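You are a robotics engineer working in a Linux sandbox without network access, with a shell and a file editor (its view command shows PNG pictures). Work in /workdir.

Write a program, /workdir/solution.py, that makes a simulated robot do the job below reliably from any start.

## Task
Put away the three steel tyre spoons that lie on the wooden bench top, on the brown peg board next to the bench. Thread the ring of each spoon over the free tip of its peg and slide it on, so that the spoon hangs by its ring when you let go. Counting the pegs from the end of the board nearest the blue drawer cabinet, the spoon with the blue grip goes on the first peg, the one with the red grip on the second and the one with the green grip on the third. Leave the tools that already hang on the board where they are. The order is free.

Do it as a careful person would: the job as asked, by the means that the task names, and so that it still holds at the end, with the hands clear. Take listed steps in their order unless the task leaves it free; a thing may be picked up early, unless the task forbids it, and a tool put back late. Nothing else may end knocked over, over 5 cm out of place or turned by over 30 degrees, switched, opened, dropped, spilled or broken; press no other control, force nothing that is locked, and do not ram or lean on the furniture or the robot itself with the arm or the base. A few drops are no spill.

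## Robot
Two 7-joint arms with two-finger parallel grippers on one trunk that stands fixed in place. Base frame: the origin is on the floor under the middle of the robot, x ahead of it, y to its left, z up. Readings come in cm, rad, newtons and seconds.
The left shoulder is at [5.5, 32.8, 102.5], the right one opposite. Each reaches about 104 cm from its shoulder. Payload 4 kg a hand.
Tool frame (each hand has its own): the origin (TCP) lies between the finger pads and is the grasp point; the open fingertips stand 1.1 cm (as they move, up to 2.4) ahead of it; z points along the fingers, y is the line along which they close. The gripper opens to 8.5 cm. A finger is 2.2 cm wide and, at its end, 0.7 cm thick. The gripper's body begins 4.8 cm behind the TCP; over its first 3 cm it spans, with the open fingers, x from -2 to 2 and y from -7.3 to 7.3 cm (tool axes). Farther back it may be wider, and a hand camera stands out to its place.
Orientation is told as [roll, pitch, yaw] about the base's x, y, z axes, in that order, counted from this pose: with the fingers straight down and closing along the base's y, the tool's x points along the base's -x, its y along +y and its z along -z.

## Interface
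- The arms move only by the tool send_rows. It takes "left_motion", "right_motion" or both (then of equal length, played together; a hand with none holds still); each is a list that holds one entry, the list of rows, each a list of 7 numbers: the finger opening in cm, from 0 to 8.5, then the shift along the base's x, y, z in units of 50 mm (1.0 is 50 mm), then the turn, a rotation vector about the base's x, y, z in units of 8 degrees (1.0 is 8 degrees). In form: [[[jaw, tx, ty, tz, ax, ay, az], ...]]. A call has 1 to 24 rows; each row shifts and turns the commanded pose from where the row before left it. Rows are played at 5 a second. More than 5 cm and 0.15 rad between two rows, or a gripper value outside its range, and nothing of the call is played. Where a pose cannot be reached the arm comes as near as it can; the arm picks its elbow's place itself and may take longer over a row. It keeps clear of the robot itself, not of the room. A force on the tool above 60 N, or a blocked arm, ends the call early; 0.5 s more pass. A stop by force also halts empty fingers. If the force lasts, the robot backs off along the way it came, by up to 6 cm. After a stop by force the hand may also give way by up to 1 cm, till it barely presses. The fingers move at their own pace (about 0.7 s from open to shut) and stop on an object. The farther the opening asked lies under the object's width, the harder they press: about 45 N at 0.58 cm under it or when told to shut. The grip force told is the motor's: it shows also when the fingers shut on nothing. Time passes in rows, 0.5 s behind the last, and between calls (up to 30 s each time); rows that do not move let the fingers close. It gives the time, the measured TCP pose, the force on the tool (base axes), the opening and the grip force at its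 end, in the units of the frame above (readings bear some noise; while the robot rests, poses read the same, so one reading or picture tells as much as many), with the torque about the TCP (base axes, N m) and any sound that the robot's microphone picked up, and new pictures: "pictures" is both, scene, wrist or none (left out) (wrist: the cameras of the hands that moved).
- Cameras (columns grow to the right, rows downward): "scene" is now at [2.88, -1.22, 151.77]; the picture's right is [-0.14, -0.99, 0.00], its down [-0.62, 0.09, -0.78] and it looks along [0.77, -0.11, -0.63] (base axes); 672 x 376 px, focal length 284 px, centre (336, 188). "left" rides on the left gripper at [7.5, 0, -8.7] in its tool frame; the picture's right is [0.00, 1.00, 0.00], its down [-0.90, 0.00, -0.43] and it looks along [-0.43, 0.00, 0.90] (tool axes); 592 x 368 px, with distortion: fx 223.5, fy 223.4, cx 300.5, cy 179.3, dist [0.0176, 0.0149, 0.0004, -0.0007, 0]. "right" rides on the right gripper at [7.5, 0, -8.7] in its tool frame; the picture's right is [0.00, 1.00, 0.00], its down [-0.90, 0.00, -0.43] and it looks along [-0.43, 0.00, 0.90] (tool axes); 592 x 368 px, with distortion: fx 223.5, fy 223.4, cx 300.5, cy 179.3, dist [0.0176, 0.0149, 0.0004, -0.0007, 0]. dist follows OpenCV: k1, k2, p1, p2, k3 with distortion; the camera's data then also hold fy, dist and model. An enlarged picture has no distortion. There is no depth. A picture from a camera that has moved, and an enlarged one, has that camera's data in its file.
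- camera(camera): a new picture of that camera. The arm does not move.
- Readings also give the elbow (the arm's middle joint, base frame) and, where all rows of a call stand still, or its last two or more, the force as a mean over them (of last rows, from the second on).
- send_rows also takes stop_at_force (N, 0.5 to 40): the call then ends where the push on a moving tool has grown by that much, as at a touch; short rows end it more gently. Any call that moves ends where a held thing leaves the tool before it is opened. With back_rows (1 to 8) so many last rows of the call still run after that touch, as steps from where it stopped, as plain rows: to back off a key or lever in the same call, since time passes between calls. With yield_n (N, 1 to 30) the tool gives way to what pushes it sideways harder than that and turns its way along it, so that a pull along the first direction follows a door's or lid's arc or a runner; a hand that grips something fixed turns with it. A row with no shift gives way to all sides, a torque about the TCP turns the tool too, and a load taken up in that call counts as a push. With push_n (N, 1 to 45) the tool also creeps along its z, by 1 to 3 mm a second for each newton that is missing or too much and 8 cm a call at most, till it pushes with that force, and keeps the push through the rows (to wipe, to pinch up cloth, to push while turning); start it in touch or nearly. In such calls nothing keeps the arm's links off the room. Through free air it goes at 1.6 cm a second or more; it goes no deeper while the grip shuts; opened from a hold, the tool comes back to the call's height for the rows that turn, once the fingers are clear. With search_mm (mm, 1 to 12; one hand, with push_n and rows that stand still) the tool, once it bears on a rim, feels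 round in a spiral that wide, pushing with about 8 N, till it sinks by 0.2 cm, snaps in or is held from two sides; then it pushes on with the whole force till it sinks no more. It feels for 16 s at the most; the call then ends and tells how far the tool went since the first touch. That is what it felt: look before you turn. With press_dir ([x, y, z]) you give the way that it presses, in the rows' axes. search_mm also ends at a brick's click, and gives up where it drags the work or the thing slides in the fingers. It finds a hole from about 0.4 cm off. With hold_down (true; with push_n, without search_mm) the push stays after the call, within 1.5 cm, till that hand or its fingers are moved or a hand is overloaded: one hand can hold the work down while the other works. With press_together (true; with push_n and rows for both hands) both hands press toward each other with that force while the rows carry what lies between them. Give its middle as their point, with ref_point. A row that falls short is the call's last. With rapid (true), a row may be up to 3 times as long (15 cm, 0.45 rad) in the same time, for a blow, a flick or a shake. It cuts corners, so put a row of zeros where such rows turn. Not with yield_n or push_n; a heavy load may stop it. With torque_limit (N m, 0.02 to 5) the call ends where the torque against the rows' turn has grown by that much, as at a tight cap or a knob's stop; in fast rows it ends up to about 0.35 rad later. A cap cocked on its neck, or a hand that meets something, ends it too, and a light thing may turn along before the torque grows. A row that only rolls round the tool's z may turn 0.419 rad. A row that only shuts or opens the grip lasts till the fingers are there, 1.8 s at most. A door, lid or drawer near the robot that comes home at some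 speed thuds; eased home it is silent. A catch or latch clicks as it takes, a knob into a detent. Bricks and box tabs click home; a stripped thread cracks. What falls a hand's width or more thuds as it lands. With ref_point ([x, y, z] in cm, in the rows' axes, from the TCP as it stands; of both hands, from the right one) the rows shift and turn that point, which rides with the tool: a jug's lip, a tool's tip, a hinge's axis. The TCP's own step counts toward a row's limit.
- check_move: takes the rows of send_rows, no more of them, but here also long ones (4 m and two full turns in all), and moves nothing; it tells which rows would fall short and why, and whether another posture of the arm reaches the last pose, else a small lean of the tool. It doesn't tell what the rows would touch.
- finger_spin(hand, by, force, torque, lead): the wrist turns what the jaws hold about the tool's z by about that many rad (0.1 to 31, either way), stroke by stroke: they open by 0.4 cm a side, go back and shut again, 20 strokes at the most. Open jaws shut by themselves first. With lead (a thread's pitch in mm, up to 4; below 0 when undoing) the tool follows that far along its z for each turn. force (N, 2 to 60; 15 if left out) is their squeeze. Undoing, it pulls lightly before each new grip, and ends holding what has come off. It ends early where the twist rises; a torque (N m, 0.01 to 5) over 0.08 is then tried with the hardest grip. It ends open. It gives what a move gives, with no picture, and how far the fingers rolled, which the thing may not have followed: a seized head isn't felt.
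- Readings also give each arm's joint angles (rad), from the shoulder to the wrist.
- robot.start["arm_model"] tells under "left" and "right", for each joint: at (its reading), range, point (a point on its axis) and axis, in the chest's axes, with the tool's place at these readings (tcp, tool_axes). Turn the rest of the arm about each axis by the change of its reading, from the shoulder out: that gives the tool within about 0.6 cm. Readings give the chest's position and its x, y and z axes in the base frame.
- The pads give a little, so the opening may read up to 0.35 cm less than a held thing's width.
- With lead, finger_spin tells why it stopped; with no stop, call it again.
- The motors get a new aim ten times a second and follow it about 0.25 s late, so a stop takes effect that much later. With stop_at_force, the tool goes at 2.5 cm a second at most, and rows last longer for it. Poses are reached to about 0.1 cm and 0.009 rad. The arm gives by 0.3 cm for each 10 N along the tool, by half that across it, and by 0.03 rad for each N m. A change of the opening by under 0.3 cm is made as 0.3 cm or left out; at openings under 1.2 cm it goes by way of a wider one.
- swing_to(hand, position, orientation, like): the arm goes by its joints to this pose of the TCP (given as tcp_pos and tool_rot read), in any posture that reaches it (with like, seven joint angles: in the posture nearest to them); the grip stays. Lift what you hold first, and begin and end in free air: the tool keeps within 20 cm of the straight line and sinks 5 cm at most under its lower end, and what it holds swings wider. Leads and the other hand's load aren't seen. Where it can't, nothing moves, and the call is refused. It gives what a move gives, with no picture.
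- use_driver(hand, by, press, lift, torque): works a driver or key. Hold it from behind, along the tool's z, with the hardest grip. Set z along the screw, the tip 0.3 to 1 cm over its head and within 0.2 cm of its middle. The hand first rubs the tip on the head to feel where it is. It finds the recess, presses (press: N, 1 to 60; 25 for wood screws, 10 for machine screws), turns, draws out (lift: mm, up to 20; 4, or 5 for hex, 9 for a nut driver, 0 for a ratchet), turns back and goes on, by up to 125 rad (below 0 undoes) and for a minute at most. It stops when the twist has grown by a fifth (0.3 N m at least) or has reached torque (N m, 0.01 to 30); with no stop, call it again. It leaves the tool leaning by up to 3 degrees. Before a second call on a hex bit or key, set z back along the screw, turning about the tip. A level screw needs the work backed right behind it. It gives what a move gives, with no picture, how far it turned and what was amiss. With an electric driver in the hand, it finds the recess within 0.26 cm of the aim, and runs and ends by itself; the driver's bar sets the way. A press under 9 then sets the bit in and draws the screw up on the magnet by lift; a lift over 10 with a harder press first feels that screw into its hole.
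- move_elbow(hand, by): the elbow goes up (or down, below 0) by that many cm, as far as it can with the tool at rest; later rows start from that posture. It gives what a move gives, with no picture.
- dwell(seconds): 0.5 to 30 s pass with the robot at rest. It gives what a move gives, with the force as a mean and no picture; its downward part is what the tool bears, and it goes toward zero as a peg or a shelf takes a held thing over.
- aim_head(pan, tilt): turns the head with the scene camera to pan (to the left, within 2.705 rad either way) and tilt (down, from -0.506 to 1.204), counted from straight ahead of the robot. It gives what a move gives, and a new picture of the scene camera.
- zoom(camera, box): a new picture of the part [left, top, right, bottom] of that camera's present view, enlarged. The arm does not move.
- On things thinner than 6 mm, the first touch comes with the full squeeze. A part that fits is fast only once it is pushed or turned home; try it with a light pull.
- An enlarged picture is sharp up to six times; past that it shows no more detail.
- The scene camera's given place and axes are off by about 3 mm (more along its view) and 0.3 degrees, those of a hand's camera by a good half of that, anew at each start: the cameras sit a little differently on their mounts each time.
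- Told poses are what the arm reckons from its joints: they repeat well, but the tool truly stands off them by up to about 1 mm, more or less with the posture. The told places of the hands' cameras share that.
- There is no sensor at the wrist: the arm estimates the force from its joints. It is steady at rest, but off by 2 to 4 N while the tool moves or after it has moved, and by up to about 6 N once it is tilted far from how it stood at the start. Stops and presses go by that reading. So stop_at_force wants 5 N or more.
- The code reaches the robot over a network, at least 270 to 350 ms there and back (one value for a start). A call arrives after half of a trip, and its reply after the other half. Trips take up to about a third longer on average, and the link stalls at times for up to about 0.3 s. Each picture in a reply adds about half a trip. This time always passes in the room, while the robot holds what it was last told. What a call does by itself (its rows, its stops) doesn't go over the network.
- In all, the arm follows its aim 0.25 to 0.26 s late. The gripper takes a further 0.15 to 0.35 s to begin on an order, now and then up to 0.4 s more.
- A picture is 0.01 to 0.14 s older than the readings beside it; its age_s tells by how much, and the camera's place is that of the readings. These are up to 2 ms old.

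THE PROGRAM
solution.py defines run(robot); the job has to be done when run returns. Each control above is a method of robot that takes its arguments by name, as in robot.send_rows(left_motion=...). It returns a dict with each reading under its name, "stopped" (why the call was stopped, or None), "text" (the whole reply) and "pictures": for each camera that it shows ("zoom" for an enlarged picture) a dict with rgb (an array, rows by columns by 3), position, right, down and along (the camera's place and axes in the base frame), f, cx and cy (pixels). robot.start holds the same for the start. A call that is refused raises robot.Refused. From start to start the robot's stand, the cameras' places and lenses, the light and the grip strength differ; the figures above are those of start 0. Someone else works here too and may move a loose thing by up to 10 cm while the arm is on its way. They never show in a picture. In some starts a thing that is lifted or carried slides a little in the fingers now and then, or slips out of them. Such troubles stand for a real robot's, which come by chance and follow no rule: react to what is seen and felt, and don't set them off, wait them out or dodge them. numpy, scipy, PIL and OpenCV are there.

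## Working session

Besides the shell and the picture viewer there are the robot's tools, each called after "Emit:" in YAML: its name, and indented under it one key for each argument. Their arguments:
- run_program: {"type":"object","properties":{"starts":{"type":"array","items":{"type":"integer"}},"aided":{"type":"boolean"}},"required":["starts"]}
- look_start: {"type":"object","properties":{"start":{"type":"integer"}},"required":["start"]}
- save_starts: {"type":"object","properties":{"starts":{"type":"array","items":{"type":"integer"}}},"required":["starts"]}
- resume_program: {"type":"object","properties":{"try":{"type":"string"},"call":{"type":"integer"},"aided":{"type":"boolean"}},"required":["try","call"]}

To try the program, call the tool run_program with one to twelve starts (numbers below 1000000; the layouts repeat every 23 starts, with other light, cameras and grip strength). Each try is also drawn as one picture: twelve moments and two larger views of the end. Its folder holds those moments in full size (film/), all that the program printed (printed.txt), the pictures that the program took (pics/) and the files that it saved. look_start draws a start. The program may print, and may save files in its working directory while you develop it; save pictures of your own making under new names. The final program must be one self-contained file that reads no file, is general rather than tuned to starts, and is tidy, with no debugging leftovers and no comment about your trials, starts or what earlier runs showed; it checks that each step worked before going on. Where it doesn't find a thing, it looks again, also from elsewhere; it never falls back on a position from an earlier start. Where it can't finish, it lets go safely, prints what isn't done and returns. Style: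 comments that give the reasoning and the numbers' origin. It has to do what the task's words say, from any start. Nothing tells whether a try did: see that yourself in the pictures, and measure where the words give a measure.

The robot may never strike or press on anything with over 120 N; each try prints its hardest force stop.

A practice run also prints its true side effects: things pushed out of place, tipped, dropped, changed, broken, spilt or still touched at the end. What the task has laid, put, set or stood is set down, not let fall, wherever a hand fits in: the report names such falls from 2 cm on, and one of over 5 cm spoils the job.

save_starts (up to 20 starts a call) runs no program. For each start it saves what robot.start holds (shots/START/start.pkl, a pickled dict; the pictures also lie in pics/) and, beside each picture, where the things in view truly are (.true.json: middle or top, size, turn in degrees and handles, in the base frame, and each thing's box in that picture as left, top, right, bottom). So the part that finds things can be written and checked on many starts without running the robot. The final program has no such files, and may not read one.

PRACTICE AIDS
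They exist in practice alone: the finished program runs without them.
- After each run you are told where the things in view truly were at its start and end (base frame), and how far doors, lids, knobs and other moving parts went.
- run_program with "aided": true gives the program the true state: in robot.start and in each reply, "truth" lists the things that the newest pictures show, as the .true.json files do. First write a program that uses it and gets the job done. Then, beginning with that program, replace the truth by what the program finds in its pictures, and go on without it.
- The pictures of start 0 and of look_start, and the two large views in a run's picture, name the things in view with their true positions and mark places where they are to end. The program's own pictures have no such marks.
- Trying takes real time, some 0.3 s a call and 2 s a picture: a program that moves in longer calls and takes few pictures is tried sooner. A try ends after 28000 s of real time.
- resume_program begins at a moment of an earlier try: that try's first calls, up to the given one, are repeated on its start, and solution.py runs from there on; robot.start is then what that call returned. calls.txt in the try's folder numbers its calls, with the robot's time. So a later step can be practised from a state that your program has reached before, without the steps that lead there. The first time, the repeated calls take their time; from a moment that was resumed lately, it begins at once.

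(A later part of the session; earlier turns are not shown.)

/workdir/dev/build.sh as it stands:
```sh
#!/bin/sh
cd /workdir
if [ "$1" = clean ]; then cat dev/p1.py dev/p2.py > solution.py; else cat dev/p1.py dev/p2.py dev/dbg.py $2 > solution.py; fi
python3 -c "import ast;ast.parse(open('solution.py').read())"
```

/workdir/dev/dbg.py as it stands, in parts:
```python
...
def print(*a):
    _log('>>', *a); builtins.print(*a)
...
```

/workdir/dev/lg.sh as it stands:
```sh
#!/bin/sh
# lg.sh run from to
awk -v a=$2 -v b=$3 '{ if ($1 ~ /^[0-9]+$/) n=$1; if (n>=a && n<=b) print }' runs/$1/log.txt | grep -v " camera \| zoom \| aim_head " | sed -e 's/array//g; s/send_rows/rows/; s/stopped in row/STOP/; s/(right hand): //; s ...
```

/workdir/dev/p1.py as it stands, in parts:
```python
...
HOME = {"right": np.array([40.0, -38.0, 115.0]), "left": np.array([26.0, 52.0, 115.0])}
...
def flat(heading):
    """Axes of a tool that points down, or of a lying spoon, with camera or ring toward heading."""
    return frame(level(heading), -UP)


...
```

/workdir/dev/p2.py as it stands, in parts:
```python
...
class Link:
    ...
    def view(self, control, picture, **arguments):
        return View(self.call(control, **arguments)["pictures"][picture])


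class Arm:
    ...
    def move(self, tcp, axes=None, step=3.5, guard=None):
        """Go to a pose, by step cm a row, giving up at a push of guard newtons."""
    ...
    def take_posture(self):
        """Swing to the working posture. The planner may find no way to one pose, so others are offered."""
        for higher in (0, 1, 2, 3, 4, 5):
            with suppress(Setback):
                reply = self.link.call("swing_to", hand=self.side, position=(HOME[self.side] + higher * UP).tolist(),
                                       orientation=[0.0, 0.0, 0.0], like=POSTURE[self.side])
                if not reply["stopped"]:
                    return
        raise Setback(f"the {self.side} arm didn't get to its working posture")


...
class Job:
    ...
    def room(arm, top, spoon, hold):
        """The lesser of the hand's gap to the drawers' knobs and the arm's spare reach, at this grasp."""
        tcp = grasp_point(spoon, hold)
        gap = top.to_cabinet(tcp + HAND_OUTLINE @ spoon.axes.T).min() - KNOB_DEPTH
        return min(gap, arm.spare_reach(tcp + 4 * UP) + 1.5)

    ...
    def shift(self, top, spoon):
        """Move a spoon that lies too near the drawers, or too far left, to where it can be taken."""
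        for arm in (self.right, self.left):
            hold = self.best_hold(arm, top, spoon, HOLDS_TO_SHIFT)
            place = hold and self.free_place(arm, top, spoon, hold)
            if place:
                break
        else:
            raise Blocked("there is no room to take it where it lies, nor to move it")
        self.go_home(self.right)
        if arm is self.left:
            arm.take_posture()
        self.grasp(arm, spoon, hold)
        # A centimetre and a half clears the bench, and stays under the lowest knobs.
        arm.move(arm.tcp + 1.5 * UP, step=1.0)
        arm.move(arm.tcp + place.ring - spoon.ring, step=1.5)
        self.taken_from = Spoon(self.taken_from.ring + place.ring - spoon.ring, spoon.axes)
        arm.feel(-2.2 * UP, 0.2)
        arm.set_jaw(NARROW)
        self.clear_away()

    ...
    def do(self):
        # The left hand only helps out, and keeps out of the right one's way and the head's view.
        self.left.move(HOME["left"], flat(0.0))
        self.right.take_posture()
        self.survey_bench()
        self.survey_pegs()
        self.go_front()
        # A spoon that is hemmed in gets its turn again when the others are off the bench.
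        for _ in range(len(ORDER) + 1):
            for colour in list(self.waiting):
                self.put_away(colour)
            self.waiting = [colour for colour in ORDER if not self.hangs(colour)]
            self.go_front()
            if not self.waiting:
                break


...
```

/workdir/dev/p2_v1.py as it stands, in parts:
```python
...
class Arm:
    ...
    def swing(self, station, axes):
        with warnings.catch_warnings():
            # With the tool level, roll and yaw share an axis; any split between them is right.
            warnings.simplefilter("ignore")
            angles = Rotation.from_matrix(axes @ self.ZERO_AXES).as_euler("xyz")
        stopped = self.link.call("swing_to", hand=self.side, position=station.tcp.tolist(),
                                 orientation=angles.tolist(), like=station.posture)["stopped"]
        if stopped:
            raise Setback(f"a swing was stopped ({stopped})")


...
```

Emit:
run_program:
  starts: [7,8,11]

```text
start 7: the program ran to its end; ended at 28 s after 13 calls; force stops 0; side effects: none; picture: runs/010_start7/film.png
truly, at the start (base frame, cm): kart tyre spoon middle [28.0, 1.9, 86.5], turned 0.0 degrees; third peg top [75.9, -54.1, 138.3], turned -90.0 degrees; kart tyre spoon middle [35.9, 22.0, 86.5], turned 90.0 degrees; second peg top [75.9, -45.5, 138.3], turned -90.0 degrees; kart tyre spoon middle [43.6, -3.0, 86.5], turned 90.0 degrees; first peg top [75.9, -36.9, 138.3], turned -90.0 degrees; shop rag middle [35.8, 40.2, 86.1], its own corners [[45.7, 29.8, 86.1], [46.3, 49.5, 86.1], [26.4, 50.2, 86.1], [25.8, 30.5, 86.1]], 100% lying open; green valve cap drawer middle [70.3, 31.5, 114.5], slid to 0.0 (shut 0.0, open 14.0); snap-in stem drawer middle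 [70.3, 31.5, 106.0], slid to 0.0 (shut 0.0, open 14.0); black valve cap drawer middle [70.3, 45.0, 114.5], slid to 0.0 (shut 0.0, open 14.0); seventy millimetre extension drawer middle [70.3, 45.0, 106.0], slid to 0.0 (shut 0.0, open 14.0); black bolt drawer middle [70.3, 31.5, 97.5], slid to 0.0 (shut 0.0, open 14.0); silver valve cap drawer middle [70.3, 18.0, 114.5], slid to 0.0 (shut 0.0, open 14.0); clamp-in stem drawer middle [70.3, 18.0, 106.0], slid to 0.0 (shut 0.0, open 14.0); wheel bolt middle [69.8, 45.4, 97.8], turned -90.0 degrees; chrome bolt drawer middle [70.3, 45.0, 97.5], slid to 0.0 (shut 0.0, open 14.0)
truly, at the end (base frame, cm): kart tyre spoon middle [28.0, 1.9, 86.5], turned 0.0 degrees; kart tyre spoon middle [35.9, 22.0, 86.5], turned 90.0 degrees; kart tyre spoon middle [43.6, -3.0, 86.5], turned 90.0 degrees; shop rag middle [35.8, 40.2, 86.1], its own corners [[45.7, 29.8, 86.1], [46.3, 49.5, 86.1], [26.4, 50.2, 86.1], [25.8, 30.5, 86.1]], 100% lying open; hub ring middle [33.0, 79.7, 86.5], turned -90.0 degrees; fifty millimetre extension drawer middle [70.3, -9.0, 114.5], slid to -0.0 (shut 0.0, open 14.0); black nut drawer middle [70.3, -9.0, 106.0], slid to 0.0 (shut 0.0, open 14.0); hub nut spanner middle [76.5, -62.7, 122.3], turned -90.0 degrees; black valve cap drawer middle [70.3, 45.0, 114.5], slid to 0.0 (shut 0.0, open 14.0)
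truly, parts that move: green valve cap drawer slides from 0 (shut) to 140 (open) mm: 0 at the start, 0 to 0 on the way, 0 at the end; snap-in stem drawer slides from 0 (shut) to 140 (open) mm: 0 at the start, 0 to 0 on the way, 0 at the end; black valve cap drawer slides from 0 (shut) to 140 (open) mm: 0 at the start, 0 to 0 on the way, 0 at the end; seventy millimetre extension drawer slides from 0 (shut) to 140 (open) mm: 0 at the start, 0 to 0 on the way, 0 at the end; black bolt drawer slides from 0 (shut) to 140 (open) mm: 0 at the start, 0 to 0 on the way, 0 at the end; silver valve cap drawer slides from 0 (shut) to 140 (open) mm: 0 at the start, 0 to 0 on the way, 0 at the end; clamp-in stem drawer slides from 0 (shut) to 140 (open) mm: 0 at the start, 0 to 0 on the way, 0 at the end; chrome bolt drawer slides from 0 (shut) to 140 (open) mm: 0 at the start, 0 to 0 on the way, 0 at the end
Giving up: the right hand fell short of its aim
Not done: the blue spoon is not on its peg.
Not done: the red spoon is not on its peg.
Not done: the green spoon is not on its peg.

start 8: the program ran to its end; ended at 36 s after 13 calls; force stops 0; side effects: none; picture: runs/010_start8/film.png
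truly, at the start (base frame, cm): kart tyre spoon middle [33.0, 1.9, 86.5], turned 0.0 degrees; third peg top [80.9, -54.1, 138.3], turned -90.0 degrees; kart tyre spoon middle [40.9, 22.0, 86.5], turned 90.0 degrees; second peg top [80.9, -45.5, 138.3], turned -90.0 degrees; kart tyre spoon middle [48.6, -3.0, 86.5], turned 90.0 degrees; first peg top [80.9, -36.9, 138.3], turned -90.0 degrees; shop rag middle [40.8, 40.2, 86.1], its own corners [[50.7, 29.8, 86.1], [51.3, 49.5, 86.1], [31.4, 50.2, 86.1], [30.8, 30.5, 86.1]], 100% lying open; green valve cap drawer middle [75.3, 31.5, 114.5], slid to 0.0 (shut 0.0, open 14.0); snap-in stem drawer middle [75.3, 31.5, 106.0], slid to 0.0 (shut 0.0, open 14.0); black valve cap drawer middle [75.3, 45.0, 114.5], slid to 0.0 (shut 0.0, open 14.0); seventy millimetre extension drawer middle [75.3, 45.0, 106.0], slid to -0.0 (shut 0.0, open 14.0); black bolt drawer middle [75.3, 31.5, 97.5], slid to 0.0 (shut 0.0, open 14.0); silver valve cap drawer middle [75.3, 18.0, 114.5], slid to 0.0 (shut 0.0, open 14.0); clamp-in stem drawer middle [75.3, 18.0, 106.0], slid to 0.0 (shut 0.0, open 14.0); chrome bolt drawer middle [75.3, 45.0, 97.5], slid to 0.0 (shut 0.0, open 14.0); wheel stud middle [74.9, 17.1, 98.1], turned -83.0 degrees
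truly, at the end (base frame, cm): kart tyre spoon middle [33.0, 1.9, 86.5], turned 0.0 degrees; kart tyre spoon middle [40.9, 22.0, 86.5], turned 90.0 degrees; kart tyre spoon middle [48.6, -3.0, 86.5], turned 90.0 degrees; shop rag middle [40.8, 40.2, 86.1], its own corners [[50.7, 29.8, 86.1], [51.3, 49.5, 86.1], [31.4, 50.2, 86.1], [30.8, 30.5, 86.1]], 100% lying open; hub ring middle [38.0, 79.7, 86.5], turned -90.0 degrees
truly, parts that move: green valve cap drawer slides from 0 (shut) to 140 (open) mm: 0 at the start, 0 to 0 on the way, 0 at the end; snap-in stem drawer slides from 0 (shut) to 140 (open) mm: 0 at the start, 0 to 0 on the way, 0 at the end; black valve cap drawer slides from 0 (shut) to 140 (open) mm: 0 at the start, 0 to 0 on the way, 0 at the end; seventy millimetre extension drawer slides from 0 (shut) to 140 (open) mm: -0 at the start, -0 to -0 on the way, -0 at the end; black bolt drawer slides from 0 (shut) to 140 (open) mm: 0 at the start, 0 to 0 on the way, 0 at the end; silver valve cap drawer slides from 0 (shut) to 140 (open) mm: 0 at the start, 0 to 0 on the way, 0 at the end; clamp-in stem drawer slides from 0 (shut) to 140 (open) mm: 0 at the start, 0 to 0 on the way, 0 at the end; chrome bolt drawer slides from 0 (shut) to 140 (open) mm: 0 at the start, 0 to 0 on the way, 0 at the end
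Giving up: the right hand fell short of its aim
Not done: the blue spoon is not on its peg.
Not done: the red spoon is not on its peg.
Not done: the green spoon is not on its peg.

start 11: the program ran to its end; ended at 8 s after 5 calls; force stops 0; side effects: none; picture: runs/010_start11/film.png
truly, at the start (base frame, cm): kart tyre spoon middle [33.0, 1.9, 86.5], turned 0.0 degrees; third peg top [80.9, -54.1, 138.3], turned -90.0 degrees; kart tyre spoon middle [40.9, 22.0, 86.5], turned 90.0 degrees; second peg top [80.9, -45.5, 138.3], turned -90.0 degrees; kart tyre spoon middle [48.6, -3.0, 86.5], turned 90.0 degrees; first peg top [80.9, -36.9, 138.3], turned -90.0 degrees; shop rag middle [40.8, 40.2, 86.1], its own corners [[50.7, 29.8, 86.1], [51.3, 49.5, 86.1], [31.4, 50.2, 86.1], [30.8, 30.5, 86.1]], 100% lying open; green valve cap drawer middle [75.3, 31.5, 114.5], slid to 0.0 (shut 0.0, open 14.0); snap-in stem drawer middle [75.3, 31.5, 106.0], slid to 0.0 (shut 0.0, open 14.0); black valve cap drawer middle [75.3, 45.0, 114.5], slid to 0.0 (shut 0.0, open 14.0); seventy millimetre extension drawer middle [75.3, 45.0, 106.0], slid to 0.0 (shut 0.0, open 14.0); black bolt drawer middle [75.3, 31.5, 97.5], slid to 0.0 (shut 0.0, open 14.0); silver valve cap drawer middle [75.3, 18.0, 114.5], slid to 0.0 (shut 0.0, open 14.0); clamp-in stem drawer middle [75.3, 18.0, 106.0], slid to 0.0 (shut 0.0, open 14.0); chrome bolt drawer middle [75.3, 45.0, 97.5], slid to 0.0 (shut 0.0, open 14.0); wheel stud middle [74.9, 17.1, 98.1], turned -83.0 degrees
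truly, at the end (base frame, cm): kart tyre spoon middle [33.0, 1.9, 86.5], turned 0.0 degrees; third peg top [80.9, -54.1, 138.3], turned -90.0 degrees; kart tyre spoon middle [40.9, 22.0, 86.5], turned 90.0 degrees; second peg top [80.9, -45.5, 138.3], turned -90.0 degrees; kart tyre spoon middle [48.6, -3.0, 86.5], turned 90.0 degrees; first peg top [80.9, -36.9, 138.3], turned -90.0 degrees; shop rag middle [40.8, 40.2, 86.1], its own corners [[50.7, 29.8, 86.1], [51.3, 49.5, 86.1], [31.4, 50.2, 86.1], [30.8, 30.5, 86.1]], 100% lying open; black valve cap drawer middle [75.3, 45.0, 114.5], slid to 0.0 (shut 0.0, open 14.0)
truly, parts that move: green valve cap drawer slides from 0 (shut) to 140 (open) mm: 0 at the start, 0 to 0 on the way, 0 at the end; snap-in stem drawer slides from 0 (shut) to 140 (open) mm: 0 at the start, 0 to 0 on the way, 0 at the end; black valve cap drawer slides from 0 (shut) to 140 (open) mm: 0 at the start, 0 to 0 on the way, 0 at the end; seventy millimetre extension drawer slides from 0 (shut) to 140 (open) mm: 0 at the start, 0 to 0 on the way, 0 at the end; black bolt drawer slides from 0 (shut) to 140 (open) mm: 0 at the start, 0 to 0 on the way, 0 at the end; silver valve cap drawer slides from 0 (shut) to 140 (open) mm: 0 at the start, 0 to 0 on the way, 0 at the end; clamp-in stem drawer slides from 0 (shut) to 140 (open) mm: 0 at the start, 0 to 0 on the way, 0 at the end; chrome bolt drawer slides from 0 (shut) to 140 (open) mm: 0 at the start, 0 to 0 on the way, 0 at the end
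Giving up: the left hand fell short of its aim
While clearing the left hand: the left hand fell short of its aim
While clearing the left hand: the left hand fell short of its aim
While clearing the left hand: the left hand fell short of its aim
Not done: the blue spoon is not on its peg.
Not done: the red spoon is not on its peg.
Not done: the green spoon is not on its peg.
```

```bash
cd /workdir && dev/lg.sh 010_start7 1 20 150 | grep -v "lying\|locate"; dev/lg.sh 010_start11 1 20 150; head -2 runs/009_start11/log.txt; head -2 runs/009_start8/log.txt;  head -2 runs/010_start8/log.txt; cat runs/010_start11/calls.txt | cut -c1-300 | head -5; python3 - <<'E'
import pickle,numpy as np
for s in (0,7,8,11):
    S=pickle.load(open(f'/workdir/shots/{s}/start.pkl','rb'))
    print(s,[(k,S[k]) for k in ('left_tcp_pos','left_tool_rot','left_joint angles','right_tcp_pos','right_tool_rot','right_joint angles')])
print(np.array(S['arm_model']['left']['range']))
E
```

```text
1 rows l 3.5 [31.67, 42.7, 114.04] F [0.0, -0.3, -0.7] w 8.51 0.1 q [ 0.98 -0.29 0.99 1.67 0.24 1.63 1.58] 
2 rows l 7.1 [25.95, 51.96, 115.05] F [1.1, -0.8, -0.4] w 8.51 0.0 q [ 0.43 -0.23 0.93 1.63 0.18 1.64 0.5 ] 
3 swing_to r 16.2 [40.03, -37.96, 115.0] F [1.6, -2.0, -0.6] w 8.51 0.1 q [ 1.98 -0.69 1.16 1.48 0.66 1.9 2.47] 
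10 rows r 25.0 [39.99, -37.94, 114.97] F [-0.3, -0.3, 1.6] w 8.51 0.0 q [ 2.1 -0.84 1. 1.48 0.79 2.05 3.06] 
11 rows r 26.1 [40.0, -37.95, 114.89] F [-1.1, -1.6, 1.0] w 8.51 0.0 q [ 2.1 -0.84 1. 1.48 0.79 2.05 3.06] 
12 rows r 27.1 [39.94, -37.8, 114.88] F [0.2, -0.8, 0.5] w 8.51 0.1 q [ 2.1 -0.84 0.99 1.49 0.79 2.04 3.07] 
>> Giving up: the right hand fell short of its aim
13 rows r 28.1 [39.94, -37.81, 114.88] F [0.2, -0.9, 0.5] w 8.51 0.1 q [ 2.1 -0.84 0.99 1.49 0.79 2.04 3.07] 
>> Not done: the blue spoon is not on its peg.
>> Not done: the red spoon is not on its peg.
>> Not done: the green spoon is not on its peg.
1 rows l 3.5 [31.94, 42.21, 113.79] F [1.1, -0.8, 2.1] w 8.53 0.1 q [-2.52 -0.83 -0.82 1.63 -0.65 2.05 -3.06] 
2 rows l 4.5 [31.83, 42.38, 113.75] F [2.5, -0.5, 1.4] w 8.53 0.1 q [-2.52 -0.83 -0.81 1.64 -0.65 2.04 -3.06] 
>> Giving up: the left hand fell short of its aim
3 rows l 5.7 [31.58, 42.61, 113.58] F [1.7, 0.3, 1.6] w 8.53 0.1 q [-2.54 -0.84 -0.8 1.65 -0.65 2.05 -3.06] 
>> While clearing the left hand: the left hand fell short of its aim
4 rows l 7.0 [31.33, 42.92, 113.48] F [2.9, -1.6, 1.1] w 8.53 0.1 q [-2.55 -0.84 -0.79 1.66 -0.65 2.05 -3.07] 
>> While clearing the left hand: the left hand fell short of its aim
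5 rows l 8.2 [31.07, 43.13, 113.32] F [2.7, -1.0, 1.6] w 8.53 0.1 q [-2.56 -0.85 -0.78 1.67 -0.66 2.05 -3.06] 
>> While clearing the left hand: the left hand fell short of its aim
>> Not done: the blue spoon is not on its peg.
>> Not done: the red spoon is not on its peg.
>> Not done: the green spoon is not on its peg.
1 send_rows l 2.3 [25.97, 52.06, 114.97] F [1.7, -1.5, 0.4] w 8.53 0.1 q [-1.75 -0.11 -0.83  1.59 -0.09  1.63 -2.23]  
2 swing_to r 11.2 [39.94, -37.96, 115.02] F [-0.2, 1.6, 0.7] w 8.53 0.0 q [-0.21  0.07 -0.06  1.45  0.    1.62  0.14]  
1 send_rows l 2.3 [26.02, 52.08, 114.99] F [1.5, -1.6, 0.1] w 8.52 0.2 q [-1.75 -0.11 -0.84  1.59 -0.09  1.63 -2.23]  
2 swing_to r 11.2 [40.01, -38.0, 115.02] F [-0.7, -1.2, -0.9] w 8.52 0.1 q [-0.09  0.07  0.06  1.45 -0.    1.62  0.15]  
1 send_rows l 3.5 [31.66, 42.73, 113.99] F [0.5, -1.3, -1.0] w 8.52 0.0 q [-1.36 -0.13 -0.83  1.63 -0.1   1.59 -1.04]  
2 send_rows l 7.2 [26.07, 51.94, 114.88] F [1.8, -1.7, -1.0] w 8.52 0.0 q [-1.23 -0.09 -0.41  1.6  -0.04  1.62  0.82]  
1 3.5 s send_rows
2 4.5 s send_rows
3 5.7 s send_rows
4 7.0 s send_rows
5 8.2 s send_rows
0 [('left_tcp_pos', [37.32, 33.52, 112.94]), ('left_tool_rot', [0.002, 0.002, 0.0]), ('left_joint angles', [-1.859, -0.257, -1.456, 1.567, -0.253, 1.604, -2.742]), ('right_tcp_pos', [37.38, -33.53, 112.97]), ('right_tool_rot', [0.0, -0.002, 0.002]), ('right_joint angles', [-1.915, -0.384, -1.332, 1.567, -0.375, 1.662, -2.574])]
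7 [('left_tcp_pos', [37.38, 33.54, 112.94]), ('left_tool_rot', [0.0, 0.0, 0.0]), ('left_joint angles', [1.765, -0.419, 1.26, 1.621, 0.4, 1.649, 2.642]), ('right_tcp_pos', [37.36, -33.53, 112.94]), ('right_tool_rot', [0.0, 0.0, 0.0]), ('right_joint angles', [-1.227, 0.44, -1.775, 1.567, 0.433, 1.66, 2.615])]
8 [('left_tcp_pos', [37.37, 33.54, 112.98]), ('left_tool_rot', [0.0, -0.002, 0.0]), ('left_joint angles', [-1.861, -0.255, -1.456, 1.566, -0.253, 1.604, -2.742]), ('right_tcp_pos', [37.36, -33.5, 112.91]), ('right_tool_rot', [0.0, -0.002, 0.002]), ('right_joint angles', [-1.915, -0.384, -1.332, 1.569, -0.375, 1.66, -2.576])]
11 [('left_tcp_pos', [37.35, 33.53, 112.98]), ('left_tool_rot', [-0.002, 0.0, 0.0]), ('left_joint angles', [-1.861, -0.255, -1.456, 1.567, -0.255, 1.604, -2.742]), ('right_tcp_pos', [37.37, -33.52, 112.93]), ('right_tool_rot', [0.0, -0.002, 0.0]), ('right_joint angles', [-1.916, -0.384, -1.332, 1.569, -0.375, 1.662, -2.576])]
[[-3.05433  3.05433]
 [-2.19911  2.19911]
 [-3.05433  3.05433]
 [ 0.03491  2.53073]
 [-3.05433  3.05433]
 [-2.04204  2.04204]
 [-3.05433  3.05433]]
```

```bash
cd /workdir && python3 - <<'E'
s=open('dev/p2.py').read()
def rep(old,new):
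    global s
    assert s.count(old)==1,old
    s=s.replace(old,new)
rep('''        for higher in (0, 1, 2, 3, 4, 5):
''','''        angles = Rotation.from_matrix(flat(0.0) @ self.ZERO_AXES).as_euler("xyz")
        for higher in range(6):
''')
rep('orientation=[0.0, 0.0, 0.0]','orientation=angles.tolist()')
rep('''        if arm is self.left:
            arm.take_posture()
''','')
rep('''        # The left hand only helps out, and keeps out of the right one's way and the head's view.
        self.left.move(HOME["left"], flat(0.0))
        self.right.take_posture()
''','''        # The left hand only helps out. It first draws back from the drawers, as a swing needs room.
        self.left.move(HOME["left"])
        self.left.take_posture()
        self.right.take_posture()
''')
open('dev/p2.py','w').write(s)
E
dev/build.sh
```

```text
(no output)
```

Emit:
run_program:
  starts: [7,11]

```text
start 7: the program ran to its end; ended at 240 s after 130 calls; force stops 0; side effects: none; picture: runs/011_start7/film.png
truly, at the start (base frame, cm): kart tyre spoon middle [28.0, 1.9, 86.5], turned 0.0 degrees; third peg top [75.9, -54.1, 138.3], turned -90.0 degrees; kart tyre spoon middle [35.9, 22.0, 86.5], turned 90.0 degrees; second peg top [75.9, -45.5, 138.3], turned -90.0 degrees; kart tyre spoon middle [43.6, -3.0, 86.5], turned 90.0 degrees; first peg top [75.9, -36.9, 138.3], turned -90.0 degrees; shop rag middle [35.8, 40.2, 86.1], its own corners [[45.7, 29.8, 86.1], [46.3, 49.5, 86.1], [26.4, 50.2, 86.1], [25.8, 30.5, 86.1]], 100% lying open; green valve cap drawer middle [70.3, 31.5, 114.5], slid to 0.0 (shut 0.0, open 14.0); snap-in stem drawer middle [70.3, 31.5, 106.0], slid to 0.0 (shut 0.0, open 14.0); black valve cap drawer middle [70.3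, 45.0, 114.5], slid to 0.0 (shut 0.0, open 14.0); seventy millimetre extension drawer middle [70.3, 45.0, 106.0], slid to 0.0 (shut 0.0, open 14.0); black bolt drawer middle [70.3, 31.5, 97.5], slid to 0.0 (shut 0.0, open 14.0); silver valve cap drawer middle [70.3, 18.0, 114.5], slid to 0.0 (shut 0.0, open 14.0); clamp-in stem drawer middle [70.3, 18.0, 106.0], slid to 0.0 (shut 0.0, open 14.0); wheel bolt middle [69.8, 45.4, 97.8], turned -90.0 degrees; chrome bolt drawer middle [70.3, 45.0, 97.5], slid to 0.0 (shut 0.0, open 14.0)
truly, at the end (base frame, cm): kart tyre spoon middle [76.1, -54.1, 123.4], turned 90.0 degrees; third peg top [75.9, -54.1, 138.3], turned -90.0 degrees; kart tyre spoon middle [76.1, -45.5, 127.1], turned 90.0 degrees; second peg top [75.9, -45.5, 138.3], turned -90.0 degrees; kart tyre spoon middle [76.1, -36.9, 125.9], turned 90.0 degrees; first peg top [75.9, -36.9, 138.3], turned -90.0 degrees; shop rag middle [35.8, 40.2, 86.1], its own corners [[45.7, 29.8, 86.1], [46.3, 49.5, 86.1], [26.4, 50.2, 86.1], [25.8, 30.5, 86.1]], 100% lying open; hub nut spanner middle [76.5, -62.7, 122.3], turned -90.0 degrees; hub ring middle [33.0, 79.7, 86.5], turned -90.0 degrees; fifty millimetre extension drawer middle [70.3, -9.0, 114.5], slid to -0.0 (shut 0.0, open 14.0); valve extension middle [69.2, -9.0, 113.0], turned -104.0 degrees; black valve cap drawer middle [70.3, 45.0, 114.5], slid to 0.0 (shut 0.0, open 14.0)
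truly, parts that move: green valve cap drawer slides from 0 (shut) to 140 (open) mm: 0 at the start, 0 to 0 on the way, 0 at the end; snap-in stem drawer slides from 0 (shut) to 140 (open) mm: 0 at the start, 0 to 0 on the way, 0 at the end; black valve cap drawer slides from 0 (shut) to 140 (open) mm: 0 at the start, 0 to 0 on the way, 0 at the end; seventy millimetre extension drawer slides from 0 (shut) to 140 (open) mm: 0 at the start, 0 to 0 on the way, 0 at the end; black bolt drawer slides from 0 (shut) to 140 (open) mm: 0 at the start, 0 to 0 on the way, 0 at the end; silver valve cap drawer slides from 0 (shut) to 140 (open) mm: 0 at the start, 0 to 0 on the way, 0 at the end; clamp-in stem drawer slides from 0 (shut) to 140 (open) mm: 0 at the start, 0 to 0 on the way, 0 at the end; chrome bolt drawer slides from 0 (shut) to 140 (open) mm: 0 at the start, 0 to 0 on the way, 0 at the end
The blue spoon hangs on peg 1.
The red spoon hangs on peg 2.
The green spoon hangs on peg 3.

start 11: the program ran to its end; ended at 387 s after 204 calls; force stops 0; side effects: tyre spoon0 on the floor; picture: runs/011_start11/film.png
truly, at the start (base frame, cm): kart tyre spoon middle [33.0, 1.9, 86.5], turned 0.0 degrees; third peg top [80.9, -54.1, 138.3], turned -90.0 degrees; kart tyre spoon middle [40.9, 22.0, 86.5], turned 90.0 degrees; second peg top [80.9, -45.5, 138.3], turned -90.0 degrees; kart tyre spoon middle [48.6, -3.0, 86.5], turned 90.0 degrees; first peg top [80.9, -36.9, 138.3], turned -90.0 degrees; shop rag middle [40.8, 40.2, 86.1], its own corners [[50.7, 29.8, 86.1], [51.3, 49.5, 86.1], [31.4, 50.2, 86.1], [30.8, 30.5, 86.1]], 100% lying open; green valve cap drawer middle [75.3, 31.5, 114.5], slid to 0.0 (shut 0.0, open 14.0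); snap-in stem drawer middle [75.3, 31.5, 106.0], slid to 0.0 (shut 0.0, open 14.0); black valve cap drawer middle [75.3, 45.0, 114.5], slid to 0.0 (shut 0.0, open 14.0); seventy millimetre extension drawer middle [75.3, 45.0, 106.0], slid to 0.0 (shut 0.0, open 14.0); black bolt drawer middle [75.3, 31.5, 97.5], slid to 0.0 (shut 0.0, open 14.0); silver valve cap drawer middle [75.3, 18.0, 114.5], slid to 0.0 (shut 0.0, open 14.0); clamp-in stem drawer middle [75.3, 18.0, 106.0], slid to 0.0 (shut 0.0, open 14.0); chrome bolt drawer middle [75.3, 45.0, 97.5], slid to 0.0 (shut 0.0, open 14.0); wheel stud middle [74.9, 17.1, 98.1], turned -83.0 degrees
truly, at the end (base frame, cm): kart tyre spoon middle [81.1, -54.1, 123.4], turned 90.0 degrees; third peg top [80.9, -54.1, 138.3], turned -90.0 degrees; kart tyre spoon middle [41.7, -47.0, 1.8], turned -18.0 degrees; second peg top [80.9, -45.5, 138.3], turned -90.0 degrees; kart tyre spoon middle [81.2, -36.9, 125.9], turned 90.0 degrees; first peg top [80.9, -36.9, 138.3], turned -90.0 degrees; shop rag middle [40.8, 40.2, 86.1], its own corners [[50.7, 29.8, 86.1], [51.3, 49.5, 86.1], [31.4, 50.2, 86.1], [30.8, 30.5, 86.1]], 100% lying open; hub nut spanner middle [81.5, -62.7, 122.3], turned -90.0 degrees; hub ring middle [38.0, 79.7, 86.5], turned -90.0 degrees; fifty millimetre extension drawer middle [75.3, -9.0, 114.5], slid to -0.0 (shut 0.0, open 14.0)
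truly, parts that move: green valve cap drawer slides from 0 (shut) to 140 (open) mm: 0 at the start, 0 to 0 on the way, 0 at the end; snap-in stem drawer slides from 0 (shut) to 140 (open) mm: 0 at the start, 0 to 0 on the way, 0 at the end; black valve cap drawer slides from 0 (shut) to 140 (open) mm: 0 at the start, 0 to 0 on the way, 0 at the end; seventy millimetre extension drawer slides from 0 (shut) to 140 (open) mm: 0 at the start, 0 to 0 on the way, 0 at the end; black bolt drawer slides from 0 (shut) to 140 (open) mm: 0 at the start, 0 to 0 on the way, 0 at the end; silver valve cap drawer slides from 0 (shut) to 140 (open) mm: 0 at the start, 0 to 0 on the way, 0 at the end; clamp-in stem drawer slides from 0 (shut) to 140 (open) mm: 0 at the start, 0 to 0 on the way, 0 at the end; chrome bolt drawer slides from 0 (shut) to 140 (open) mm: 0 at the start, 0 to 0 on the way, 0 at the end
blue spoon: it no longer lies where it did
red spoon: a move was stopped (stopped in row 3 (right hand): the held thing left the tool; the commanded pose is now the measured one)
red spoon: it isn't to be seen on the bench
red spoon: it isn't to be seen on the bench
red spoon: it isn't to be seen on the bench
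red spoon: it isn't to be seen on the bench
The blue spoon hangs on peg 1.
Not done: the red spoon is not on its peg.
The green spoon hangs on peg 3.
```

```bash
cd /workdir && n=$(grep -n ">> red spoon: a move" runs/011_start11/log.txt | cut -d: -f1); sed -n "$((n-22)),$((n+4))p" runs/011_start11/log.txt | grep -v " camera " | sed -e 's/array//g; s/  */ /g' | cut -c1-150; echo; dev/lg.sh 011_start7 1 62 130 | grep rows | grep -v "w 4.2" | cut -c1-130; cat runs/011_start11/printed.txt | head; ls runs/011_start11/film
```

```text
 lying ['red'] -> ('ring', ([50.98, 22.29, 86.64]), 'u', ([1. , 0.01, 0. ]))
 locate ['red'] -> ('ring', ([50.98, 22.29, 86.64]), 'u', ([1. , 0.01, 0. ]))
 best_hold [] -> 8.2
105 send_rows r 196.1 [40.07, -38.02, 115.15] F [0.4, 1.0, 0.1] w 8.53 0.3 q [ 0.07 0.07 0.25 1.45 -0.02 1.63 0.18] 
106 send_rows r 201.5 [42.47, 21.78, 100.53] F [-0.8, 1.7, 0.0] w 8.53 0.1 q [ 0.97 0.98 -0.07 0.42 0.06 1.75 -0.99] 
 lying ['red'] -> ('ring', ([50.85, 22.09, 86.01]), 'u', ([ 1., -0., 0.]))
108 send_rows r 207.2 [42.6, 22.08, 90.05] F [-1.9, 0.4, 0.6] w 4.16 0.0 q [ 0.96 0.99 -0.07 0.73 0.06 1.42 -1. ] 
 still_there [] -> ('ring', ([50.87, 22.04, 86.03]), 'u', ([ 1., -0., 0.]))
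110 send_rows r 209.7 [42.7, 22.1, 89.19] F [-0.7, 0.9, 1.1] w 4.16 0.1 q [ 0.96 0.99 -0.07 0.75 0.06 1.4 -1.01] 
111 send_rows r 212.4 [42.66, 22.15, 88.22] F [-1.0, 0.1, 1.4] w 4.16 0.2 q [ 0.96 1. -0.07 0.76 0.06 1.38 -1.01] stopped in row 9 (right hand): the f
112 send_rows r 213.6 [42.67, 22.14, 88.53] F [-0.8, 0.8, 0.3] w 4.16 0.1 q [ 0.96 1. -0.07 0.76 0.06 1.38 -1.01] 
 still_there [] -> ('ring', ([50.87, 22.06, 86.01]), 'u', ([ 1., -0., 0.]))
114 send_rows r 216.3 [42.67, 22.13, 88.52] F [-1.0, 0.5, 0.2] w 2.39 35.4 q [ 0.96 1. -0.07 0.76 0.06 1.38 -1.01] 
115 send_rows r 218.0 [42.66, 22.09, 92.48] F [-0.1, 0.1, -2.0] w 2.39 35.8 q [ 0.96 0.98 -0.07 0.68 0.06 1.49 -1.01] 
116 send_rows r 219.6 [42.23, 21.44, 101.48] F [-1.1, 0.7, -2.0] w 2.39 35.6 q [ 0.97 0.96 -0.06 0.42 0.05 1.76 -1. ] 
 in_hand [ 8.2 -0.09 2.53] tilt -0.9
118 send_rows r 224.9 [40.08, -37.97, 115.03] F [-0.1, 1.4, -1.5] w 2.39 35.9 q [ 0.06 0.07 0.23 1.46 -0.02 1.62 0.16] 
119 send_rows r 226.2 [41.49, -38.21, 117.4] F [-0.5, 0.4, -0.2] w 0.0 25.6 q [ 0.05 -0.06 0.22 1.52 -0.03 1.46 0.17] stopped in row 3 (right hand): t
>> red spoon: a move was stopped (stopped in row 3 (right hand): the held thing left the tool; the commanded pose is now the measured one)
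120 send_rows r 228.3 [41.48, -38.2, 117.43] F [-0.6, 0.4, -0.1] w 4.24 0.0 q [ 0.06 -0.06 0.22 1.53 -0.03 1.45 0.16] 
121 send_rows r 229.7 [39.96, -38.02, 114.97] F [-1.0, 1.3, -0.5] w 4.24 0.0 q [ 0.05 0.07 0.23 1.46 -0.02 1.62 0.17] 
122 aim_head r 231.1 [39.96, -38.01, 114.99] F [-1.0, 1.2, -0.2] w 4.24 0.0 q [ 0.05 0.07 0.23 1.46 -0.02 1.62 0.17] 
123 aim_head r 232.9 [39.96, -38.01, 114.98] F [-1.0, 1.1, -0.2] w 4.24 0.0 q [ 0.05 0.07 0.23 1.46 -0.02 1.62 0.17] 

1 rows l 2.3 [25.91, 52.02, 115.01] F [0.1, -0.1, 0.2] w 8.51 0.1 q [ 1.27 -0.76 0.88 1.63 0.61 1.97 2.86] 
10 rows r 27.8 [49.88, -39.96, 132.05] F [-1.2, -0.4, -1.1] w 8.51 0.0 q [ 0.59 -0.54 0.57 2.27 -0.32 -0.28 0.59] 
11 rows r 29.4 [50.09, -47.07, 138.0] F [-0.8, 1.1, 0.6] w 8.51 0.1 q [ 0.65 -0.61 0.74 2.03 -0.24 0.01 0.63] 
13 rows r 31.6 [49.99, -44.84, 146.0] F [0.6, -1.7, -0.1] w 8.51 0.1 q [ 0.44 -0.5 0.56 1.79 -0.28 0.24 0.53] 
15 rows r 34.2 [49.98, -33.04, 144.73] F [-1.0, -0.2, 0.1] w 8.51 0.1 q [-0.08 -0.44 -0.03 1.87 -0.29 0.15 0.27] 
17 rows r 36.4 [49.97, -34.96, 138.08] F [-1.5, 0.4, 1.0] w 8.51 0.1 q [ 0.15 -0.46 0.15 2.1 -0.26 -0.08 0.32] 
19 rows r 39.5 [62.72, -45.35, 135.47] F [0.2, 1.7, 0.8] w 8.51 0.2 q [ 1.18 -0.39 1.23 1.93 0.12 -0.22 0.26] 
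21 rows r 41.5 [62.59, -43.7, 141.58] F [0.0, 0.0, -0.6] w 8.51 0.1 q [ 1.04 -0.32 1.06 1.77 0.06 -0.04 0.22] 
23 rows r 44.4 [62.64, -35.24, 140.58] F [0.2, 0.5, 0.5] w 8.51 0.2 q [ 0.52 -0.17 0.51 1.83 -0.14 -0.12 0.23] 
25 rows r 46.4 [62.63, -36.75, 135.43] F [0.6, 0.4, 0.6] w 8.51 0.1 q [ 0.83 -0.19 0.83 1.98 -0.03 -0.28 0.17] 
27 rows r 49.9 [50.11, -39.98, 131.92] F [1.4, 1.1, 2.1] w 8.51 0.1 q [ 0.52 -0.51 0.55 2.27 -0.09 -0.26 0.34] 
30 rows r 55.8 [40.02, -38.05, 115.06] F [-0.8, -1.7, 1.4] w 8.51 0.0 q [ 0.08 0.07 0.26 1.46 -0.02 1.62 0.17] 
31 rows r 59.4 [46.82, -2.73, 100.84] F [1.0, -2.4, 0.4] w 8.51 0.0 q [ 0.62 0.51 -0.02 1.3 0. 1.34 -0.64] 
39 rows r 73.3 [46.74, -2.89, 88.54] F [0.6, -1.3, 0.6] w 2.39 28.8 q [ 0.63 0.61 -0.01 1.54 0.01 0.98 -0.64] 
40 rows r 75.0 [46.69, -2.94, 92.56] F [0.1, -1.7, -2.6] w 2.39 28.5 q [ 0.63 0.56 -0.02 1.49 0.01 1.08 -0.64] 
41 rows r 76.7 [46.66, -2.92, 101.57] F [1.1, -0.5, -2.3] w 2.39 28.8 q [ 0.63 0.49 -0.02 1.31 0.01 1.33 -0.64] 
43 rows r 80.6 [40.03, -38.06, 114.95] F [1.0, -0.1, -0.8] w 2.39 28.7 q [ 0.05 0.07 0.22 1.46 -0.01 1.62 0.17] 
44 rows r 84.4 [49.93, -39.96, 131.97] F [-1.3, -0.2, -2.7] w 2.39 28.8 q [ 0.53 -0.52 0.55 2.27 -0.16 -0.27 0.41] 
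46 rows r 86.7 [61.74, -36.81, 130.03] F [-1.1, 0.2, -1.9] w 2.39 28.6 q [ 0.99 -0.17 1.02 2.15 0.05 -0.51 0.09] 
48 rows r 89.4 [67.74, -36.9, 130.0] F [-0.1, 0.5, -1.6] w 2.39 28.8 q [ 0.99 0.14 1.27 2.02 0.47 -0.61 -0.55] 
50 rows r 93.0 [71.76, -36.82, 129.92] F [-1.9, 0.9, -1.0] w 2.39 28.7 q [ 0.81 0.28 1.16 1.91 0.54 -0.64 -0.73] 
52 rows r 96.4 [74.22, -36.89, 129.69] F [0.4, -1.6, -1.1] w 2.39 29.2 q [ 0.73 0.35 1.1 1.84 0.55 -0.65 -0.79] 
53 rows r 100.0 [74.24, -36.84, 128.95] F [-1.0, -0.8, 2.7] w 2.39 28.8 q [ 0.72 0.36 1.1 1.86 0.53 -0.68 -0.78] STOP 13 the force
57 rows r 107.0 [63.66, -36.73, 131.14] F [-0.1, -0.7, 1.9] w 8.47 0.1 q [ 1.03 -0.13 1.07 2.08 0.06 -0.44 0.07] 
59 rows r 109.5 [50.02, -39.99, 131.98] F [-0.8, 0.2, 0.7] w 8.47 0.0 q [ 0.54 -0.52 0.56 2.26 -0.15 -0.25 0.41] 
62 rows r 115.5 [40.0, -38.01, 115.05] F [0.1, -1.2, 0.7] w 8.47 0.0 q [ 0.01 0.07 0.18 1.46 -0.01 1.62 0.16] 
blue spoon: it no longer lies where it did
red spoon: a move was stopped (stopped in row 3 (right hand): the held thing left the tool; the commanded pose is now the measured one)
red spoon: it isn't to be seen on the bench
red spoon: it isn't to be seen on the bench
red spoon: it isn't to be seen on the bench
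red spoon: it isn't to be seen on the bench
The blue spoon hangs on peg 1.
Not done: the red spoon is not on its peg.
The green spoon hangs on peg 3.
00_0s.png
01_25s.png
02_54s.png
03_76s.png
04_117s.png
05_147s.png
06_201s.png
07_233s.png
08_271s.png
09_308s.png
10_351s.png
11_387s.png
```

View /workdir/runs/011_start11/film.png

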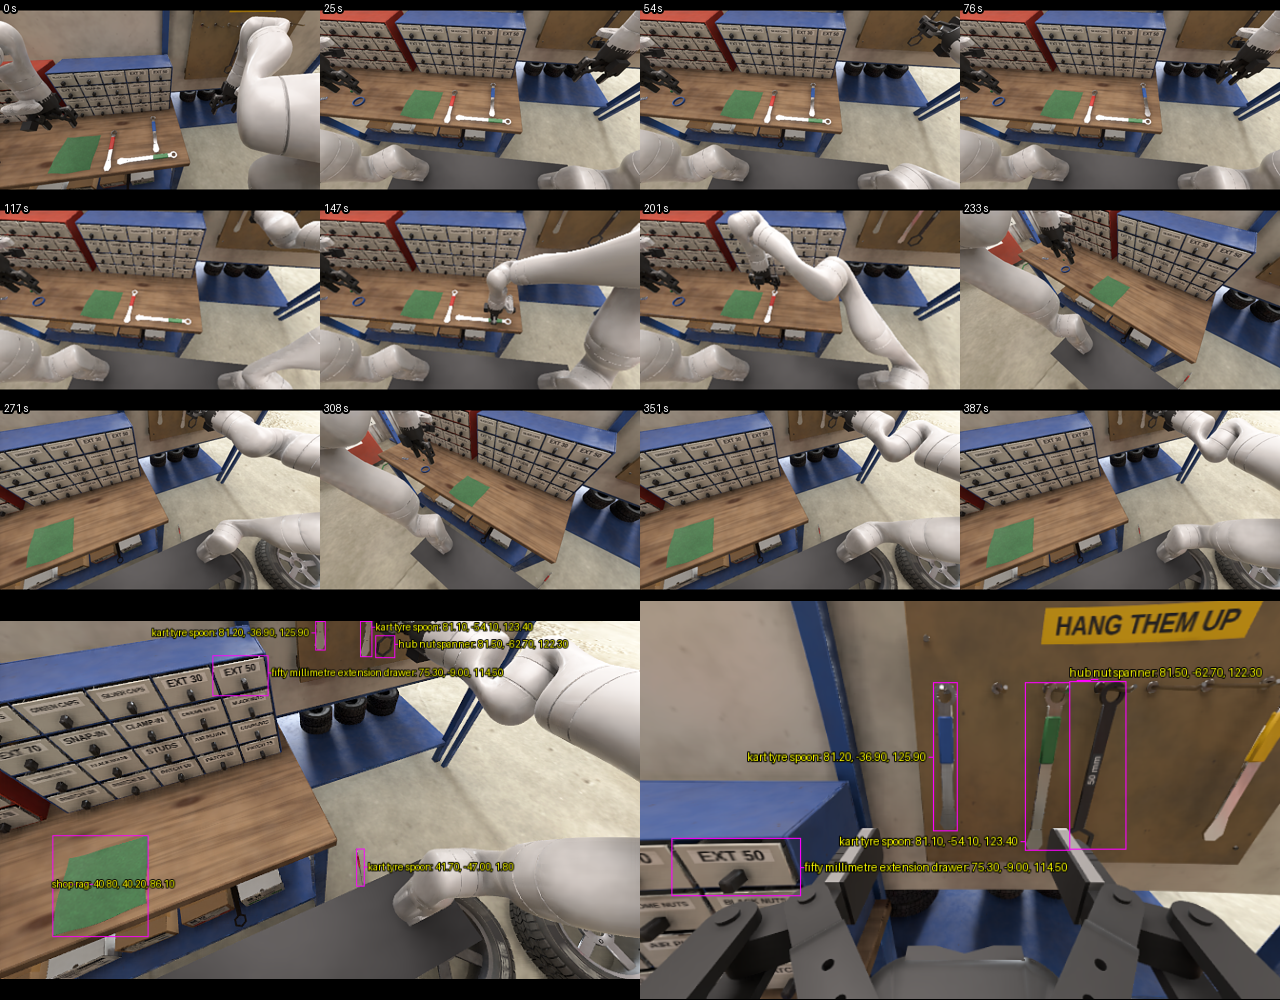

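```bash
cd /workdir && cat > dev/slips.py <<'E'
import re,sys,glob,numpy as np
for d in sys.argv[1:]:
    out=[];last=None;t=z=0
    for l in open(d+'/log.txt'):
        m=re.match(r'(\d+) (\w+) (\w) ([\d.]+) \[(.*?)\] F \[(.*?)\] w ([\d.]+) ([\d.]+)',l)
        if m:
            t=float(m[4]); p=[float(x) for x in m[5].split(',')]; w=float(m[7]); g=float(m[8])
            if 1.5<w<2.8 and g>10 and last is None: last=np.array([np.nan]*3); t0=t; out.append(f'\n   grip t={t:.0f} {g:.0f}N:')
            if 'left the tool' in l: out.append(f'OUT(+{t-t0:.0f}s z={p[2]:.0f})')
            if w>3 or w<0.3: last=None
        if 'in_hand' in l:
            v=[float(x) for x in re.findall(r'-?\d+\.\d*',l)]
            cur=np.array([v[0],v[2],v[3] if 'tilt' in l else -np.degrees(np.arcsin(v[5]))])
            if last is None: continue
            if np.isnan(last[0]) or abs(cur[0]-last[0])>0.17 or abs(cur[2]-last[2])>2.0:
                out.append(f'(+{t-t0:.0f}s z={p[2]:.0f}: x{cur[0]:.2f} z{cur[1]:.2f} t{cur[2]:.0f})')
            last=cur
    print(d,' '.join(out))
E
python3 dev/slips.py runs/008_start4 runs/009_start* runs/011_start*
```

```text
runs/008_start4 
   grip t=73 43N: (+3s z=101: x8.19 z1.88 t-1) 
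   grip t=138 43N: (+3s z=102: x8.12 z1.79 t0) (+14s z=132: x7.97 z0.76 t10) (+17s z=131: x7.59 z0.88 t10) 
   grip t=203 43N: (+3s z=102: x8.20 z1.99 t1)
runs/009_start11 
   grip t=75 36N: OUT(+2s z=93) 
   grip t=130 36N: (+3s z=102: x8.18 z2.30 t1) 
   grip t=197 36N: OUT(+3s z=101) 
   grip t=228 36N: OUT(+2s z=93) 
   grip t=260 36N: (+3s z=101: x8.22 z2.46 t-1) OUT(+14s z=92)
runs/009_start2 
   grip t=71 23N: (+3s z=102: x8.13 z2.38 t0) 
   grip t=137 23N: (+3s z=102: x8.20 z2.18 t0) 
   grip t=225 23N: (+3s z=102: x8.16 z2.42 t-1)
runs/009_start3 
   grip t=84 20N: OUT(+2s z=93) 
   grip t=133 20N: OUT(+3s z=102) 
   grip t=163 20N: (+4s z=101: x8.21 z1.91 t2) (+14s z=132: x8.12 z1.25 t10) 
   grip t=232 20N: (+3s z=102: x8.18 z1.92 t0) (+14s z=132: x7.72 z1.85 t2) 
   grip t=300 20N: OUT(+2s z=92) 
   grip t=333 19N: (+3s z=102: x8.25 z1.97 t-1) (+18s z=130: x7.76 z2.08 t-1)
runs/009_start5 
   grip t=92 40N: (+4s z=102: x8.22 z2.21 t-1) 
   grip t=158 40N: (+3s z=102: x8.18 z2.06 t-0) 
   grip t=227 40N: (+3s z=102: x8.25 z2.07 t0)
runs/009_start6 
   grip t=94 41N: (+4s z=102: x8.89 z2.23 t-0) 
   grip t=160 40N: (+4s z=102: x8.26 z2.13 t-0) 
   grip t=227 41N: (+3s z=101: x8.19 z2.27 t-1)
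runs/009_start7 
   grip t=103 29N: (+3s z=102: x8.21 z1.87 t0) 
   grip t=170 28N: (+4s z=101: x8.18 z2.02 t-1)
runs/009_start8 
   grip t=77 29N: (+3s z=102: x8.21 z2.11 t-1) (+14s z=132: x7.96 z2.06 t2) 
   grip t=145 29N: (+3s z=102: x8.18 z1.80 t2) 
   grip t=223 29N: (+3s z=101: x8.25 z2.09 t-1) (+9s z=115: x8.18 z1.89 t6) OUT(+18s z=89)
runs/009_start9 
   grip t=91 42N: 
   grip t=126 42N: (+3s z=102: x8.22 z2.28 t-1) 
   grip t=191 42N: (+3s z=102: x8.19 z2.07 t1) 
   grip t=258 41N: (+3s z=102: x8.21 z2.38 t-1) (+15s z=132: x8.04 z2.53 t-2)
runs/011_start11 
   grip t=94 36N: (+3s z=102: x8.92 z2.51 t-1) (+16s z=129: x8.42 z2.43 t-1) 
   grip t=154 36N: (+3s z=102: x8.26 z2.36 t0) (+12s z=132: x8.27 z1.93 t4) (+15s z=130: x8.00 z2.02 t3) (+17s z=130: x7.75 z1.97 t3) 
   grip t=216 35N: (+3s z=101: x8.20 z2.53 t-1) OUT(+10s z=117)
runs/011_start7 
   grip t=73 29N: (+3s z=102: x8.23 z2.05 t-1) 
   grip t=134 29N: (+3s z=102: x8.25 z1.73 t0) 
   grip t=195 29N: (+3s z=101: x8.21 z1.85 t-0)
```

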